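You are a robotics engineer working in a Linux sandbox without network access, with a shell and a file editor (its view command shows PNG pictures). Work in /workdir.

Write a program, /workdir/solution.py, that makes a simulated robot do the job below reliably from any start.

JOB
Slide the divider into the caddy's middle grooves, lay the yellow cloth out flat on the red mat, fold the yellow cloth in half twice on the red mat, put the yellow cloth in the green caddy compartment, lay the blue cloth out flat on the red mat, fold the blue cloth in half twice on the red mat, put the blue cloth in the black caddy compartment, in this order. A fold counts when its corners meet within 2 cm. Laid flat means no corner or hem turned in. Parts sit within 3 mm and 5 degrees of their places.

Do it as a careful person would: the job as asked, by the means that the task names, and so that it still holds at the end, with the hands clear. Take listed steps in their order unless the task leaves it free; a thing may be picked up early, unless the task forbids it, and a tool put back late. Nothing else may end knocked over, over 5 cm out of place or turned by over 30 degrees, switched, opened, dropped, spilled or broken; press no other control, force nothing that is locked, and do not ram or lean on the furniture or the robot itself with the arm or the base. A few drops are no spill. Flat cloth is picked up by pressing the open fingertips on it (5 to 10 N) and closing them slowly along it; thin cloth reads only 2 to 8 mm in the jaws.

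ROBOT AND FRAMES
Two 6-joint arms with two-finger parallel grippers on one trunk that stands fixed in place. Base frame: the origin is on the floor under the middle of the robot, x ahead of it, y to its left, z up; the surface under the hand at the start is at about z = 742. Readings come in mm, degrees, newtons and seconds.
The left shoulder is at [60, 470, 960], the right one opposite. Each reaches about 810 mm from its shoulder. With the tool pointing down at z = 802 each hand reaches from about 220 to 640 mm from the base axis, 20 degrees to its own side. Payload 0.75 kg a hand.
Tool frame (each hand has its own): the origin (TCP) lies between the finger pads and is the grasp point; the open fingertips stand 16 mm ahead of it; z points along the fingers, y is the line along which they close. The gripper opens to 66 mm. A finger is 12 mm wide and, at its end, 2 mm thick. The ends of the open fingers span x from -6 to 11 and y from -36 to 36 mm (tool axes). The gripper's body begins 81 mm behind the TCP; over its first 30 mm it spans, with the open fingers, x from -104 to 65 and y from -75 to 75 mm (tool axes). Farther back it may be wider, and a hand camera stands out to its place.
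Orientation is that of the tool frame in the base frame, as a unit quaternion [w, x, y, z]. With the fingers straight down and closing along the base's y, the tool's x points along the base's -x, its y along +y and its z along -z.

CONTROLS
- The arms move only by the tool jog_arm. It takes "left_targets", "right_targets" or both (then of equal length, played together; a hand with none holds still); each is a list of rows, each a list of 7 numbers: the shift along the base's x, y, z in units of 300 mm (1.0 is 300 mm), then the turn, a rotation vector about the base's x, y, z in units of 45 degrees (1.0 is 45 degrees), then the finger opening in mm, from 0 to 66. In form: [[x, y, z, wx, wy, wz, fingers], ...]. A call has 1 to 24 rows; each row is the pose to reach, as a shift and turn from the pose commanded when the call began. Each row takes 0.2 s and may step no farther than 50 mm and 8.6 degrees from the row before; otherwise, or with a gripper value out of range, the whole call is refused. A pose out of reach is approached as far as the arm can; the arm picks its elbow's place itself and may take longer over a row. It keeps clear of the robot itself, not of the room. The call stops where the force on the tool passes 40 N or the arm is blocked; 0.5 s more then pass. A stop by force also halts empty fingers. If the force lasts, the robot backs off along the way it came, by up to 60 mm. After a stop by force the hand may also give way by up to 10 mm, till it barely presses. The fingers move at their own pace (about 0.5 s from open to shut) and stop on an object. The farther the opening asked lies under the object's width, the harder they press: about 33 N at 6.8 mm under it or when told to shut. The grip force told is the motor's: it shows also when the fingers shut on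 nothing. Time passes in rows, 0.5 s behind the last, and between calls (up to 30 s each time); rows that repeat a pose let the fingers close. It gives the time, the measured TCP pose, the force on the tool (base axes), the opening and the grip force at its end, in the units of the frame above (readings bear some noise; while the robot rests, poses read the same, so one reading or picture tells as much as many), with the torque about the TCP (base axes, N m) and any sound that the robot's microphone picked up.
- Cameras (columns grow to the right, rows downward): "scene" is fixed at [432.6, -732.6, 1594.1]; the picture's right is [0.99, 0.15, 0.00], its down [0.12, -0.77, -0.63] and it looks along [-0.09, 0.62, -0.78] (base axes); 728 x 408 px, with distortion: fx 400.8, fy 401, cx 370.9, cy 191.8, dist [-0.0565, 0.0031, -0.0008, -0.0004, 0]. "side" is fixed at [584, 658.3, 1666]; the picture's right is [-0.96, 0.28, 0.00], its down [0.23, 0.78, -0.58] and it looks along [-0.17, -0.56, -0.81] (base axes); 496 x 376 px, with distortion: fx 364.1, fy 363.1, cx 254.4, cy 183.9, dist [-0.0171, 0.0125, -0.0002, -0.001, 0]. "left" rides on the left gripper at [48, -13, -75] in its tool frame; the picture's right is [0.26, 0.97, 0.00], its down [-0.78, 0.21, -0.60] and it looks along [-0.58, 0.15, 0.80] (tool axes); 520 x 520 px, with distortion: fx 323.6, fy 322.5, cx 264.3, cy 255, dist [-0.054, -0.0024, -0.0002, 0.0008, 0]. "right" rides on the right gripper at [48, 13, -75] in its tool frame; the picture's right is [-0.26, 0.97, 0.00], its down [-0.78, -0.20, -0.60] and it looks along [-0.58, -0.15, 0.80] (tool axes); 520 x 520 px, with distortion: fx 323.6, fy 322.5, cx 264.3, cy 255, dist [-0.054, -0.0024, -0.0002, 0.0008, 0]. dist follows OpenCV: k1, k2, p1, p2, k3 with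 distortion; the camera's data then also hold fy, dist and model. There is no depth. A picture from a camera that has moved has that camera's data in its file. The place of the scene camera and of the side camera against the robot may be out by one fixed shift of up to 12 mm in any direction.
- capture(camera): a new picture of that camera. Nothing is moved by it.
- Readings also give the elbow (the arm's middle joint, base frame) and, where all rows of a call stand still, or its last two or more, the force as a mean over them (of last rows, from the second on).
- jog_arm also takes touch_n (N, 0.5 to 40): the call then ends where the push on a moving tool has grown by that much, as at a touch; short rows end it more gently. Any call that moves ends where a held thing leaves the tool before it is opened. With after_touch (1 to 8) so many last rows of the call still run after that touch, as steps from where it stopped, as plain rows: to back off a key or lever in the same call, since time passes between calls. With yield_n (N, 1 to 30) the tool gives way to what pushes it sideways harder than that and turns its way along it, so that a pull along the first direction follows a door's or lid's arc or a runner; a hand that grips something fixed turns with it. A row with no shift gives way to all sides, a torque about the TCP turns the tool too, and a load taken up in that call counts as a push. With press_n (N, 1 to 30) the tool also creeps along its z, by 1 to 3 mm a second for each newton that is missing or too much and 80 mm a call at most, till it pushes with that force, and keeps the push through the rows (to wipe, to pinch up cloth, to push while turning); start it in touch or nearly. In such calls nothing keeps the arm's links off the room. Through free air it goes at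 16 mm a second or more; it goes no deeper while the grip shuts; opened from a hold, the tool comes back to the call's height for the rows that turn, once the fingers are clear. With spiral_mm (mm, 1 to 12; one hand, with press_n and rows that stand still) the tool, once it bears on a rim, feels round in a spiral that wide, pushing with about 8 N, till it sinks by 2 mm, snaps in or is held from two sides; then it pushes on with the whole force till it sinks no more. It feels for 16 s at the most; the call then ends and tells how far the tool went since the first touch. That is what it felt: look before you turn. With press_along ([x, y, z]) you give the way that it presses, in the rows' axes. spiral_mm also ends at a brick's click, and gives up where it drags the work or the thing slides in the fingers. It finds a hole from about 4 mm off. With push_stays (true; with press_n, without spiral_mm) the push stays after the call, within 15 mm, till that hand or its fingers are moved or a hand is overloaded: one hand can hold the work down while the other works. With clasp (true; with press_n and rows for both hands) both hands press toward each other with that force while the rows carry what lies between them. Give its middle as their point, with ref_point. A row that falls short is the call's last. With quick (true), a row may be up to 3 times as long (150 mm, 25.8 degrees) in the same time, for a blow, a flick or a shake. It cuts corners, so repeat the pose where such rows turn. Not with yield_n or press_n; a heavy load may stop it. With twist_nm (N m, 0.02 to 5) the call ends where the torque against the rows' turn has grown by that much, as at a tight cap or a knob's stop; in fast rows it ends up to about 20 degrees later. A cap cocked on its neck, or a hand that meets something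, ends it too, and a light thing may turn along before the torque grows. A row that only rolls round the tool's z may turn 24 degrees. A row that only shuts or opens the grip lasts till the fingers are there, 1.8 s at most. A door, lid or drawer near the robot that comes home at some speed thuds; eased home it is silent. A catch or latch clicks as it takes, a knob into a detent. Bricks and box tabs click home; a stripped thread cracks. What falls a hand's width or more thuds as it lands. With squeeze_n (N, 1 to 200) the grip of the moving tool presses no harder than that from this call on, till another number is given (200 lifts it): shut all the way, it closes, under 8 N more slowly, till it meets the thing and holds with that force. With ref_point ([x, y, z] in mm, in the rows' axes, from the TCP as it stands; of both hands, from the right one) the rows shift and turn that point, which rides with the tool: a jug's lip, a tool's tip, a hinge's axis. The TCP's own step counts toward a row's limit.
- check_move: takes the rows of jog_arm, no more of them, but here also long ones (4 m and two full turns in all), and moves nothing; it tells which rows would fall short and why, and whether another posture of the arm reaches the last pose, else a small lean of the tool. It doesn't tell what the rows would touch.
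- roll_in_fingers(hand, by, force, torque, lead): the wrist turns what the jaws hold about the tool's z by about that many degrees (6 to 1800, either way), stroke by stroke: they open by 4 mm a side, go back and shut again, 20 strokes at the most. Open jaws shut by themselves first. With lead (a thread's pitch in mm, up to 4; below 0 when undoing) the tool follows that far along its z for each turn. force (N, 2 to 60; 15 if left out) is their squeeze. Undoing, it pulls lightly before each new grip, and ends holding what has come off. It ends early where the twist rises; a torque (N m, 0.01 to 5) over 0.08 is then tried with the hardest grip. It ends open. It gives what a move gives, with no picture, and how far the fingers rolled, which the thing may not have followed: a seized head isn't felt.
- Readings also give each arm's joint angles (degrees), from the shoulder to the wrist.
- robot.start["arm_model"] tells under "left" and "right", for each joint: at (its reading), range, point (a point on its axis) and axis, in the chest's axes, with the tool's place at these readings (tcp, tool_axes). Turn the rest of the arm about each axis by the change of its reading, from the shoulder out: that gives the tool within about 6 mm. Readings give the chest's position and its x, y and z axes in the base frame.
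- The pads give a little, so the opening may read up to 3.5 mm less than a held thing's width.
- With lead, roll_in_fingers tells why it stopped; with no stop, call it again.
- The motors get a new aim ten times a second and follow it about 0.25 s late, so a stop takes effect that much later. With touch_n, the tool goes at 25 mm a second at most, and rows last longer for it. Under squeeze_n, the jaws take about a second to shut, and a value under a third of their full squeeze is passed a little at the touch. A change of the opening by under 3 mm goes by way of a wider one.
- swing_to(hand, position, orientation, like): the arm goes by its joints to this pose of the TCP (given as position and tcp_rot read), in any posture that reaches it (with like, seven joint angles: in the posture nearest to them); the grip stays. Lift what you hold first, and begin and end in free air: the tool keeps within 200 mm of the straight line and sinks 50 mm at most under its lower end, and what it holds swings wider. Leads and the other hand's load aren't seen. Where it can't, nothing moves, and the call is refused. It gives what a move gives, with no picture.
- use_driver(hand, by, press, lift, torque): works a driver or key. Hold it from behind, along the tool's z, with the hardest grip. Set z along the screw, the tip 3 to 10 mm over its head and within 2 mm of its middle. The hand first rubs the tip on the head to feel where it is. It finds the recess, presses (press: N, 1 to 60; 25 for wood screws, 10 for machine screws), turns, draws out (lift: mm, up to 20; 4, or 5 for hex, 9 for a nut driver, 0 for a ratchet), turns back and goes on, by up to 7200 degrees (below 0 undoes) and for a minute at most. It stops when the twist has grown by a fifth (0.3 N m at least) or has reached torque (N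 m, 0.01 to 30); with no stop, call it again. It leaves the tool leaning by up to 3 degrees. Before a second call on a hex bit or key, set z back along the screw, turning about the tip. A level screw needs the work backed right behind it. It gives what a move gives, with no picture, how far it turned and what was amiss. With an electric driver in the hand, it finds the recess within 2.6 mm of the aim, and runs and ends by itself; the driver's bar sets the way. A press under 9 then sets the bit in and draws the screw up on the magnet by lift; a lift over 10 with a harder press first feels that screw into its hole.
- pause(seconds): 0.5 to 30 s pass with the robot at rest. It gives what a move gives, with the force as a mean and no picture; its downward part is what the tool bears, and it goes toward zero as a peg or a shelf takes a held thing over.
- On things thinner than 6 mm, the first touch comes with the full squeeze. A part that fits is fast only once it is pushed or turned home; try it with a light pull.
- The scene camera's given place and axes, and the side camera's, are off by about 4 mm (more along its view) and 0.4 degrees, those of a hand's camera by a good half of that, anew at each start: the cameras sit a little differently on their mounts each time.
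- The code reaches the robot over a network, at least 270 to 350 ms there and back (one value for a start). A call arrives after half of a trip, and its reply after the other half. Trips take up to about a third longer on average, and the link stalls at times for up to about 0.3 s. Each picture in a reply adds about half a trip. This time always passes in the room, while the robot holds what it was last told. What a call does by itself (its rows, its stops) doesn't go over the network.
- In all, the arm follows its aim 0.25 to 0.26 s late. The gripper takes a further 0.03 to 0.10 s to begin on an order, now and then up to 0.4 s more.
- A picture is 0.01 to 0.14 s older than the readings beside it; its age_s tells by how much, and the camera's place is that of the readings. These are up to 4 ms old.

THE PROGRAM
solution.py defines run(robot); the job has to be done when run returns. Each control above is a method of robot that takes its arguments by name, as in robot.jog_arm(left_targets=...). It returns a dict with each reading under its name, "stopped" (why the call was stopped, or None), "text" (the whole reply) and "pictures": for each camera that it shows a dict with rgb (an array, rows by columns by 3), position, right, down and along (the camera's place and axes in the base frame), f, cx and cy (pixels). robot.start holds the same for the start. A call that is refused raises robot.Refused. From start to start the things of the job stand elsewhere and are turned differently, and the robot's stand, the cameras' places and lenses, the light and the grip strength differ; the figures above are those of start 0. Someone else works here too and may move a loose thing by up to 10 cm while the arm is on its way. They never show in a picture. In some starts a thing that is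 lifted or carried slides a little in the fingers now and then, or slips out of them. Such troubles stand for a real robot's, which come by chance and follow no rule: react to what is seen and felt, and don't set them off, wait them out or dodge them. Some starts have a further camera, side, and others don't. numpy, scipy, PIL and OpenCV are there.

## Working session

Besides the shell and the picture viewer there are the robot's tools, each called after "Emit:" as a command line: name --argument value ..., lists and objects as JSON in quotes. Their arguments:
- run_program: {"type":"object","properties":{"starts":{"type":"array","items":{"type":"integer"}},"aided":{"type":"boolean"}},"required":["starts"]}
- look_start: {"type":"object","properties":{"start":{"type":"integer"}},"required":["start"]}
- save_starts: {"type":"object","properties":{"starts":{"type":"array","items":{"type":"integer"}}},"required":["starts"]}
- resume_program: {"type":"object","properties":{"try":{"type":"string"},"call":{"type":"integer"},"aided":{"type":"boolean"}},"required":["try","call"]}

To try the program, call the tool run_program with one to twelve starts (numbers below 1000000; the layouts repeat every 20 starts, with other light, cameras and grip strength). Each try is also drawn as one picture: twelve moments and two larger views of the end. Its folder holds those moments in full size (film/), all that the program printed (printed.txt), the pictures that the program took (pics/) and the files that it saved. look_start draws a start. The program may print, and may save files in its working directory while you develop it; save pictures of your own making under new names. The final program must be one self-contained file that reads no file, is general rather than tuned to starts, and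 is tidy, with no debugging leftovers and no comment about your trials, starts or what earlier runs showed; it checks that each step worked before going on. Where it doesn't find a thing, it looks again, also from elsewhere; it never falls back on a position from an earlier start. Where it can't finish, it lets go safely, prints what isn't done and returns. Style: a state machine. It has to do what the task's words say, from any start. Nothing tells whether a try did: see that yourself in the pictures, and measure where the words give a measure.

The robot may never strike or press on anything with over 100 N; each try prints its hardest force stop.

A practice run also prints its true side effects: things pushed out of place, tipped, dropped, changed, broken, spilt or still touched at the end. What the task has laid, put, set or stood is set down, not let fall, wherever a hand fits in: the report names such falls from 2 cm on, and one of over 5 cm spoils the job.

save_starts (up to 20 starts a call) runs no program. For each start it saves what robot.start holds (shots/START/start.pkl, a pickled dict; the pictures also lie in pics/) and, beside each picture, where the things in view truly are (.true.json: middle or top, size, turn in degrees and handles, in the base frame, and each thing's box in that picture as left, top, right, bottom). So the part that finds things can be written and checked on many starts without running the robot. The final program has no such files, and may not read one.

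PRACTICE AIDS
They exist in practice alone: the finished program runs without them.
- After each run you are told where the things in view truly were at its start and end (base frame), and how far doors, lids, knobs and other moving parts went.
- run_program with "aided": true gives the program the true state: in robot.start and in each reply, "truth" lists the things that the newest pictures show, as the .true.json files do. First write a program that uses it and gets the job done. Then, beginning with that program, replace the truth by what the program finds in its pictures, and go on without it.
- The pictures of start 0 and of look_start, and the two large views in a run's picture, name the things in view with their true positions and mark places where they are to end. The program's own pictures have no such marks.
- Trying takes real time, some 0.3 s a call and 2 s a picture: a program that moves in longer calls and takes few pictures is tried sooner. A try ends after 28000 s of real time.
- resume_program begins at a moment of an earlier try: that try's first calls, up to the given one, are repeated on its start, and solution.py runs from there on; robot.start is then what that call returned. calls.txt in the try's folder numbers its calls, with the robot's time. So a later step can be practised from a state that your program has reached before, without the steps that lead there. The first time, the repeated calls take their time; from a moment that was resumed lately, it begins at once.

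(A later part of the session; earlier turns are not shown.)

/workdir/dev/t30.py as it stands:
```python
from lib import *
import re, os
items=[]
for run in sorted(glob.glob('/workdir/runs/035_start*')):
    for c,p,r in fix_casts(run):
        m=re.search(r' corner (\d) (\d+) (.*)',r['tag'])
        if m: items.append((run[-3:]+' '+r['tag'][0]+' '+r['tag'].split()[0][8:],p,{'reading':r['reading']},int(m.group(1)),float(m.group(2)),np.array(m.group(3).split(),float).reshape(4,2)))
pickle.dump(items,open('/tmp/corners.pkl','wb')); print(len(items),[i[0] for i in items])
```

```bash
cd /workdir; ls; head -c 600 solution.py; wc solution.py; grep -n PATIENCE_S src/*.py
```

```text
__pycache__
dev
pics
runs
shots
solution.py
src
start0
import math
import re
import time

import cv2
import numpy as np
from scipy import ndimage, optimize
from scipy.spatial.transform import Rotation

HANDS = ("left", "right")
SIDE = {"left": 1.0, "right": -1.0}
OTHER = {"left": "right", "right": "left"}
UP = np.array([0.0, 0.0, 1.0])

TABLE_Z = 740.0
MAT_Z = 742.0
MAT_HALF = np.array([210.0, 200.0])
FINGERTIP = np.array([2.0, 0.0, 16.0])
OPEN = 66.0


# ---------------------------------------------------------------- geometry

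def unit(v):
    v = np.asarray(v, float)
    return v / (np.linalg.norm(v) + 1e-12)


def length(v):
    return float(n  2275  13295 114847 solution.py
src/e2_machine.py:10:    PATIENCE_S = 25000
src/e2_machine.py:18:            if self.visits[state] > self.LIMITS[state] or time.time() - self.rig.began > self.PATIENCE_S:
```

Emit:
run_program --starts '[294,295,296,297,298,299,300,301,302,303,304,305]' --aided true

```text
start 294: the program ran to its end; ended at 353 s after 168 calls; force stops 0; side effects: none; picture: runs/036_start294/film.png
truly, at the start (base frame, mm): divider middle [423.0, -242.0, 770.0], turned -3.0 degrees; yellow cloth middle [319.0, 320.0, 761.0]; red mat top [400.0, 0.0, 742.0], turned -90.0 degrees; green caddy compartment top [297.0, -405.0, 747.0], turned -90.0 degrees; blue cloth middle [538.0, 335.0, 757.0]; black caddy compartment top [513.0, -405.0, 747.0], turned -90.0 degrees; slotted rest middle [423.0, -242.0, 749.0], turned -3.0 degrees
truly, at the end (base frame, mm): divider middle [423.0, -242.0, 770.0], turned -3.0 degrees; yellow cloth middle [319.0, 319.0, 761.0]; red mat top [400.0, 0.0, 742.0], turned -90.0 degrees; green caddy compartment top [297.0, -405.0, 747.0], turned -90.0 degrees; blue cloth middle [394.0, -51.0, 745.0]; black caddy compartment top [513.0, -405.0, 747.0], turned -90.0 degrees; wooden caddy middle [405.0, -405.0, 761.0], turned -90.0 degrees; slotted rest middle [423.0, -242.0, 749.0], turned -3.0 degrees; battery tea light middle [270.0, -660.0, 758.0], turned -90.0 degrees; toadstool roof middle [440.0, -715.0, 768.0], turned -90.0 degrees
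Not done: turning out a corner of the blue cloth

start 295: the program ran to its end; ended at 365 s after 167 calls; force stops 0; side effects: none; picture: runs/036_start295/film.png
truly, at the start (base frame, mm): divider middle [369.0, -237.0, 770.0], turned 0.0 degrees; yellow cloth middle [319.0, 320.0, 761.0]; red mat top [400.0, 0.0, 742.0], turned -90.0 degrees; green caddy compartment top [297.0, -405.0, 747.0], turned -90.0 degrees; blue cloth middle [538.0, 335.0, 757.0]; black caddy compartment top [513.0, -405.0, 747.0], turned -90.0 degrees; slotted rest middle [369.0, -237.0, 749.0], turned 0.0 degrees; wooden caddy middle [405.0, -405.0, 761.0], turned -90.0 degrees
truly, at the end (base frame, mm): divider middle [369.0, -237.0, 770.0], turned 0.0 degrees; yellow cloth middle [319.0, 319.0, 761.0]; red mat top [400.0, 0.0, 742.0], turned -90.0 degrees; green caddy compartment top [297.0, -405.0, 747.0], turned -90.0 degrees; blue cloth middle [391.0, -59.0, 745.0]; black caddy compartment top [513.0, -405.0, 747.0], turned -90.0 degrees; wooden caddy middle [405.0, -405.0, 761.0], turned -90.0 degrees; slotted rest middle [369.0, -237.0, 749.0], turned 0.0 degrees; battery tea light middle [270.0, -660.0, 758.0], turned -90.0 degrees; toadstool roof middle [440.0, -715.0, 768.0], turned -90.0 degrees; house wall middle [270.0, -755.0, 771.0], turned -90.0 degrees
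The job is done.

start 296: the program ran to its end; ended at 356 s after 169 calls; force stops 0; side effects: none; picture: runs/036_start296/film.png
truly, at the start (base frame, mm): divider middle [321.0, -254.0, 770.0], turned 9.0 degrees; yellow cloth middle [319.0, 320.0, 761.0]; red mat top [400.0, 0.0, 742.0], turned -90.0 degrees; green caddy compartment top [297.0, -405.0, 747.0], turned -90.0 degrees; blue cloth middle [538.0, 335.0, 757.0]; black caddy compartment top [513.0, -405.0, 747.0], turned -90.0 degrees; slotted rest middle [321.0, -254.0, 749.0], turned 9.0 degrees
truly, at the end (base frame, mm): divider middle [321.0, -254.0, 770.0], turned 9.0 degrees; yellow cloth middle [320.0, 319.0, 761.0]; red mat top [400.0, 0.0, 742.0], turned -90.0 degrees; green caddy compartment top [297.0, -405.0, 747.0], turned -90.0 degrees; blue cloth middle [405.0, -41.0, 745.0]; black caddy compartment top [513.0, -405.0, 747.0], turned -90.0 degrees; wooden caddy middle [405.0, -405.0, 761.0], turned -90.0 degrees; slotted rest middle [321.0, -254.0, 749.0], turned 9.0 degrees; battery tea light middle [270.0, -660.0, 758.0], turned -90.0 degrees; toadstool roof middle [440.0, -715.0, 768.0], turned -90.0 degrees
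Not done: turning out a corner of the blue cloth

start 297: the program ran to its end; ended at 356 s after 167 calls; force stops 0; side effects: none; picture: runs/036_start297/film.png
truly, at the start (base frame, mm): divider middle [344.0, -245.0, 770.0], turned -1.0 degrees; yellow cloth middle [319.0, 320.0, 761.0]; red mat top [400.0, 0.0, 742.0], turned -90.0 degrees; green caddy compartment top [297.0, -405.0, 747.0], turned -90.0 degrees; blue cloth middle [538.0, 335.0, 757.0]; black caddy compartment top [513.0, -405.0, 747.0], turned -90.0 degrees; slotted rest middle [344.0, -245.0, 749.0], turned -1.0 degrees; wooden caddy middle [405.0, -405.0, 761.0], turned -90.0 degrees
truly, at the end (base frame, mm): divider middle [344.0, -245.0, 770.0], turned -1.0 degrees; yellow cloth middle [320.0, 319.0, 761.0]; red mat top [400.0, 0.0, 742.0], turned -90.0 degrees; green caddy compartment top [297.0, -405.0, 747.0], turned -90.0 degrees; blue cloth middle [402.0, -52.0, 746.0]; black caddy compartment top [513.0, -405.0, 747.0], turned -90.0 degrees; wooden caddy middle [405.0, -405.0, 761.0], turned -90.0 degrees; slotted rest middle [344.0, -245.0, 749.0], turned -1.0 degrees; battery tea light middle [270.0, -660.0, 758.0], turned -90.0 degrees; toadstool roof middle [440.0, -715.0, 768.0], turned -90.0 degrees
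Not done: turning out a corner of the blue cloth

start 298: the program ran to its end; ended at 378 s after 172 calls; force stops 0; side effects: none; picture: runs/036_start298/film.png
truly, at the start (base frame, mm): divider middle [372.0, -246.0, 770.0], turned -3.0 degrees; yellow cloth middle [319.0, 320.0, 761.0]; red mat top [400.0, 0.0, 742.0], turned -90.0 degrees; green caddy compartment top [297.0, -405.0, 747.0], turned -90.0 degrees; blue cloth middle [538.0, 335.0, 757.0]; black caddy compartment top [513.0, -405.0, 747.0], turned -90.0 degrees; slotted rest middle [372.0, -246.0, 749.0], turned -3.0 degrees; wooden caddy middle [405.0, -405.0, 761.0], turned -90.0 degrees
truly, at the end (base frame, mm): divider middle [372.0, -246.0, 770.0], turned -3.0 degrees; yellow cloth middle [320.0, 319.0, 761.0]; red mat top [400.0, 0.0, 742.0], turned -90.0 degrees; green caddy compartment top [297.0, -405.0, 747.0], turned -90.0 degrees; blue cloth middle [388.0, -48.0, 746.0]; black caddy compartment top [513.0, -405.0, 747.0], turned -90.0 degrees; wooden caddy middle [405.0, -405.0, 761.0], turned -90.0 degrees; slotted rest middle [372.0, -246.0, 749.0], turned -3.0 degrees; battery tea light middle [270.0, -660.0, 758.0], turned -90.0 degrees; toadstool roof middle [440.0, -715.0, 768.0], turned -90.0 degrees
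The job is done.

start 299: the program ran to its end; ended at 334 s after 157 calls; force stops 0; side effects: none; picture: runs/036_start299/film.png
truly, at the start (base frame, mm): divider middle [347.0, -206.0, 770.0], turned 0.0 degrees; yellow cloth middle [369.0, 370.0, 761.0]; red mat top [450.0, 50.0, 742.0], turned -90.0 degrees; green caddy compartment top [347.0, -355.0, 747.0], turned -90.0 degrees; blue cloth middle [588.0, 385.0, 757.0]; black caddy compartment top [563.0, -355.0, 747.0], turned -90.0 degrees; slotted rest middle [347.0, -206.0, 749.0], turned 0.0 degrees; wooden caddy middle [455.0, -355.0, 761.0], turned -90.0 degrees
truly, at the end (base frame, mm): divider middle [347.0, -206.0, 770.0], turned 0.0 degrees; yellow cloth middle [370.0, 368.0, 761.0]; red mat top [450.0, 50.0, 742.0], turned -90.0 degrees; green caddy compartment top [347.0, -355.0, 747.0], turned -90.0 degrees; blue cloth middle [395.0, -55.0, 745.0]; black caddy compartment top [563.0, -355.0, 747.0], turned -90.0 degrees; wooden caddy middle [455.0, -355.0, 761.0], turned -90.0 degrees; slotted rest middle [347.0, -206.0, 749.0], turned 0.0 degrees; battery tea light middle [320.0, -610.0, 758.0], turned -90.0 degrees; house wall middle [320.0, -705.0, 771.0], turned -90.0 degrees; toadstool roof middle [490.0, -665.0, 768.0], turned -90.0 degrees
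Not done: turning out a corner of the blue cloth

start 300: the program ran to its end; ended at 349 s after 164 calls; force stops 0; side effects: none; picture: runs/036_start300/film.png
truly, at the start (base frame, mm): divider middle [337.0, -197.0, 770.0], turned 7.0 degrees; yellow cloth middle [369.0, 370.0, 761.0]; red mat top [450.0, 50.0, 742.0], turned -90.0 degrees; green caddy compartment top [347.0, -355.0, 747.0], turned -90.0 degrees; blue cloth middle [588.0, 385.0, 757.0]; black caddy compartment top [563.0, -355.0, 747.0], turned -90.0 degrees; slotted rest middle [337.0, -197.0, 749.0], turned 7.0 degrees; wooden caddy middle [455.0, -355.0, 761.0], turned -90.0 degrees
truly, at the end (base frame, mm): divider middle [337.0, -197.0, 770.0], turned 7.0 degrees; yellow cloth middle [369.0, 369.0, 761.0]; red mat top [450.0, 50.0, 742.0], turned -90.0 degrees; green caddy compartment top [347.0, -355.0, 747.0], turned -90.0 degrees; blue cloth middle [396.0, -44.0, 746.0]; black caddy compartment top [563.0, -355.0, 747.0], turned -90.0 degrees; wooden caddy middle [455.0, -355.0, 761.0], turned -90.0 degrees; slotted rest middle [337.0, -197.0, 749.0], turned 7.0 degrees; battery tea light middle [320.0, -610.0, 758.0], turned -90.0 degrees; toadstool roof middle [490.0, -665.0, 768.0], turned -90.0 degrees; house wall middle [320.0, -705.0, 771.0], turned -90.0 degrees
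Not done: turning out a corner of the blue cloth

start 301: the program ran to its end; ended at 349 s after 158 calls; force stops 0; side effects: none; picture: runs/036_start301/film.png
truly, at the start (base frame, mm): divider middle [334.0, -242.0, 770.0], turned 2.0 degrees; yellow cloth middle [319.0, 320.0, 761.0]; red mat top [400.0, 0.0, 742.0], turned -90.0 degrees; green caddy compartment top [297.0, -405.0, 747.0], turned -90.0 degrees; blue cloth middle [538.0, 335.0, 757.0]; black caddy compartment top [513.0, -405.0, 747.0], turned -90.0 degrees; slotted rest middle [334.0, -242.0, 749.0], turned 2.0 degrees; wooden caddy middle [405.0, -405.0, 761.0], turned -90.0 degrees
truly, at the end (base frame, mm): divider middle [334.0, -242.0, 770.0], turned 2.0 degrees; yellow cloth middle [319.0, 319.0, 761.0]; red mat top [400.0, 0.0, 742.0], turned -90.0 degrees; green caddy compartment top [297.0, -405.0, 747.0], turned -90.0 degrees; blue cloth middle [389.0, -56.0, 745.0]; black caddy compartment top [513.0, -405.0, 747.0], turned -90.0 degrees; wooden caddy middle [405.0, -405.0, 761.0], turned -90.0 degrees; slotted rest middle [334.0, -242.0, 749.0], turned 2.0 degrees; battery tea light middle [270.0, -660.0, 758.0], turned -90.0 degrees; toadstool roof middle [440.0, -715.0, 768.0], turned -90.0 degrees; house wall middle [270.0, -755.0, 771.0], turned -90.0 degrees
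Not done: turning out a corner of the blue cloth

start 302: the program ran to its end; ended at 394 s after 172 calls; force stops 0; side effects: none; picture: runs/036_start302/film.png
truly, at the start (base frame, mm): divider middle [328.0, -244.0, 770.0], turned 5.0 degrees; yellow cloth middle [319.0, 320.0, 761.0]; red mat top [400.0, 0.0, 742.0], turned -90.0 degrees; green caddy compartment top [297.0, -405.0, 747.0], turned -90.0 degrees; blue cloth middle [538.0, 335.0, 757.0]; black caddy compartment top [513.0, -405.0, 747.0], turned -90.0 degrees; slotted rest middle [328.0, -244.0, 749.0], turned 5.0 degrees; wooden caddy middle [405.0, -405.0, 761.0], turned -90.0 degrees
truly, at the end (base frame, mm): divider middle [328.0, -244.0, 770.0], turned 5.0 degrees; yellow cloth middle [319.0, 319.0, 761.0]; red mat top [400.0, 0.0, 742.0], turned -90.0 degrees; green caddy compartment top [297.0, -405.0, 747.0], turned -90.0 degrees; blue cloth middle [397.0, -58.0, 747.0]; black caddy compartment top [513.0, -405.0, 747.0], turned -90.0 degrees; wooden caddy middle [405.0, -405.0, 761.0], turned -90.0 degrees; slotted rest middle [328.0, -244.0, 749.0], turned 5.0 degrees; battery tea light middle [270.0, -660.0, 758.0], turned -90.0 degrees; toadstool roof middle [440.0, -715.0, 768.0], turned -90.0 degrees; house wall middle [270.0, -755.0, 771.0], turned -90.0 degrees
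The job is done.

start 303: the program ran to its end; ended at 359 s after 175 calls; force stops 0; side effects: none; picture: runs/036_start303/film.png
truly, at the start (base frame, mm): divider middle [308.0, -247.0, 770.0], turned -6.0 degrees; yellow cloth middle [319.0, 320.0, 761.0]; red mat top [400.0, 0.0, 742.0], turned -90.0 degrees; green caddy compartment top [297.0, -405.0, 747.0], turned -90.0 degrees; blue cloth middle [538.0, 335.0, 757.0]; black caddy compartment top [513.0, -405.0, 747.0], turned -90.0 degrees; slotted rest middle [308.0, -247.0, 749.0], turned -6.0 degrees; wooden caddy middle [405.0, -405.0, 761.0], turned -90.0 degrees
truly, at the end (base frame, mm): divider middle [308.0, -247.0, 770.0], turned -6.0 degrees; yellow cloth middle [319.0, 319.0, 761.0]; red mat top [400.0, 0.0, 742.0], turned -90.0 degrees; green caddy compartment top [297.0, -405.0, 747.0], turned -90.0 degrees; blue cloth middle [399.0, -57.0, 745.0]; black caddy compartment top [513.0, -405.0, 747.0], turned -90.0 degrees; wooden caddy middle [405.0, -405.0, 761.0], turned -90.0 degrees; slotted rest middle [308.0, -247.0, 749.0], turned -6.0 degrees; battery tea light middle [270.0, -660.0, 758.0], turned -90.0 degrees; toadstool roof middle [440.0, -715.0, 768.0], turned -90.0 degrees
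Not done: turning out a corner of the blue cloth

start 304: the program ran to its end; ended at 343 s after 160 calls; force stops 0; side effects: none; picture: runs/036_start304/film.png
truly, at the start (base frame, mm): divider middle [459.0, -195.0, 770.0], turned 5.0 degrees; yellow cloth middle [369.0, 370.0, 761.0]; red mat top [450.0, 50.0, 742.0], turned -90.0 degrees; green caddy compartment top [347.0, -355.0, 747.0], turned -90.0 degrees; blue cloth middle [588.0, 385.0, 757.0]; black caddy compartment top [563.0, -355.0, 747.0], turned -90.0 degrees; slotted rest middle [459.0, -195.0, 749.0], turned 5.0 degrees; wooden caddy middle [455.0, -355.0, 761.0], turned -90.0 degrees
truly, at the end (base frame, mm): divider middle [459.0, -195.0, 770.0], turned 5.0 degrees; yellow cloth middle [386.0, -49.0, 748.0]; red mat top [450.0, 50.0, 742.0], turned -90.0 degrees; green caddy compartment top [347.0, -355.0, 747.0], turned -90.0 degrees; blue cloth middle [588.0, 385.0, 757.0]; black caddy compartment top [563.0, -355.0, 747.0], turned -90.0 degrees; wooden caddy middle [455.0, -355.0, 761.0], turned -90.0 degrees; battery tea light middle [320.0, -610.0, 758.0], turned -90.0 degrees; slotted rest middle [459.0, -195.0, 749.0], turned 5.0 degrees; house wall middle [320.0, -705.0, 771.0], turned -90.0 degrees; toadstool roof middle [490.0, -665.0, 768.0], turned -90.0 degrees
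The job is done.

start 305: the program ran to its end; ended at 317 s after 158 calls; force stops 0; side effects: none; picture: runs/036_start305/film.png
truly, at the start (base frame, mm): divider middle [311.0, -255.0, 770.0], turned 1.0 degrees; yellow cloth middle [319.0, 320.0, 761.0]; red mat top [400.0, 0.0, 742.0], turned -90.0 degrees; green caddy compartment top [297.0, -405.0, 747.0], turned -90.0 degrees; blue cloth middle [538.0, 335.0, 757.0]; black caddy compartment top [513.0, -405.0, 747.0], turned -90.0 degrees; slotted rest middle [311.0, -255.0, 749.0], turned 1.0 degrees
truly, at the end (base frame, mm): divider middle [311.0, -255.0, 770.0], turned 1.0 degrees; yellow cloth middle [412.0, -48.0, 746.0]; red mat top [400.0, 0.0, 742.0], turned -90.0 degrees; green caddy compartment top [297.0, -405.0, 747.0], turned -90.0 degrees; blue cloth middle [538.0, 335.0, 757.0]; black caddy compartment top [513.0, -405.0, 747.0], turned -90.0 degrees; wooden caddy middle [405.0, -405.0, 761.0], turned -90.0 degrees; slotted rest middle [311.0, -255.0, 749.0], turned 1.0 degrees; battery tea light middle [270.0, -660.0, 758.0], turned -90.0 degrees; toadstool roof middle [440.0, -715.0, 768.0], turned -90.0 degrees
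The job is done.
```

```bash
cd /workdir/dev; cat e30.py; sed -i 's/035/036/' t30.py; cat t30.py | head -60; for s in 294 295 296 297 299; do echo == $s; cat ../runs/036_start$s/printed.txt | cut -c1-220 | head -60; done
```

```text
_gap = ClothJob.corner_gap
def corner_gap(self, tip, floor):
    t = Folded(self.chart).tips
    self.rig.robot.tag = ' corner %d %.0f ' % (tip, floor + 5) + ' '.join('%.1f' % v for v in t.ravel())
    out = _gap(self, tip, floor); self.rig.robot.tag = ''; self.note = [round(out)] + (-self.stray[1]).round().tolist()
    return out
ClothJob.corner_gap = corner_gap
_best = ClothJob.best_corner
def best_corner(self, hand, cost, *a):
    c = _best(self, hand, cost, *a)
    if 'tail' in STATE[0]: self.note = c and (round(c.doubt, 1), round(cost(c), 1), round(length(self.tail()[1])))
    return c
ClothJob.best_corner = best_corner
_tend = ClothJob.tend_corner
def tend_corner(self):
    self.note = self.worst_corner(), Quad(self.chart).missing.round().tolist()
    return _tend(self)
ClothJob.tend_corner = tend_corner
_pinch = pinch
def pinch(rig, poses, shifts=None, press=7):
    out = _pinch(rig, poses, shifts, press)
    say('PINCH', STATE[0], out, [(h, rig.opening(h), rig.squeeze(h), (rig.pose(h).tip - poses[h].tip).round(1).tolist()) for h in poses])
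    return out

def experiment(robot):
    global CLOCK, K, REAL, let_go
    if 'truth' not in robot.start and 'fake' not in os.getcwd(): return _run(robot)
    CLOCK = 420; REAL = 1020; K = (start_number(robot) - 294) % 12
    _lg = let_go
    def let_go(rig, hands, opening, z=MAT_Z + 4, away=(0., 0.), onward=(0., 0.)):
        if onward[0] and K % 2: return _lg(rig, hands, 14, MAT_Z + 7, away, (26, 0))
        return _lg(rig, hands, opening, z, away, onward)
    _ct = ClothJob.check_twice
    def check_twice(self):
        self.stray = None; out = _ct(self); rig = self.rig
        if self.chart.area < 3000: return 'done'
        t = Folded(self.chart).tips[1]
        rig.move({'right': rig.arms['right'].aiming(at(t + [25, 0], MAT_Z), 90, 56, 185)})
        snap(rig, ['right'], 'edge %.1f %.1f' % tuple(t))
        if self.stray is None or self.tidied or time.time() - rig.robot.t0 > 1300: return 'done'
        self.stray = self.stray[0], np.array([max(self.stray[1][0] + 8, 14) if self.stray[1][0] > -5 else self.stray[1][0], self.stray[1][1] - 3]), self.stray[2]
        return 'tidy'
    ClothJob.check_twice = check_twice
    _w = ClothJob.worst_corner
    ClothJob.worst_corner = lambda self: None if self.tended.sum() > 1 or Quad(self.chart).missing.max() < 13 else _w(self)
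    _in = ClothJob.inspect
    def inspect(self):
        out = _in(self)
        return 'fold_once' if out == 'smooth' and self.is_spread() else out
    ClothJob.inspect = inspect
    def _no_divider(j):
        j.caddy = Caddy([*j.mat.world([5, -405]), 0, 0, 0]); j.green_side = -1; return True
    DividerJob.work = _no_divider
    Job.STEPS = {k: Job.STEPS[k] for k in ('set_divider', 'stow_yellow' if K in (10, 11) else 'stow_blue')}
    _run(robot)
from lib import *
import re, os
items=[]
for run in sorted(glob.glob('/workdir/runs/036_start*')):
    for c,p,r in fix_casts(run):
        m=re.search(r' corner (\d) (\d+) (.*)',r['tag'])
        if m: items.append((run[-3:]+' '+r['tag'][0]+' '+r['tag'].split()[0][8:],p,{'reading':r['reading']},int(m.group(1)),float(m.group(2)),np.array(m.group(3).split(),float).reshape(4,2)))
pickle.dump(items,open('/tmp/corners.pkl','wb')); print(len(items),[i[0] for i in items])
== 294
Not done: turning out a corner of the blue cloth
== 295
The job is done.
== 296
Not done: turning out a corner of the blue cloth
== 297
Not done: turning out a corner of the blue cloth
== 299
Not done: turning out a corner of the blue cloth
```

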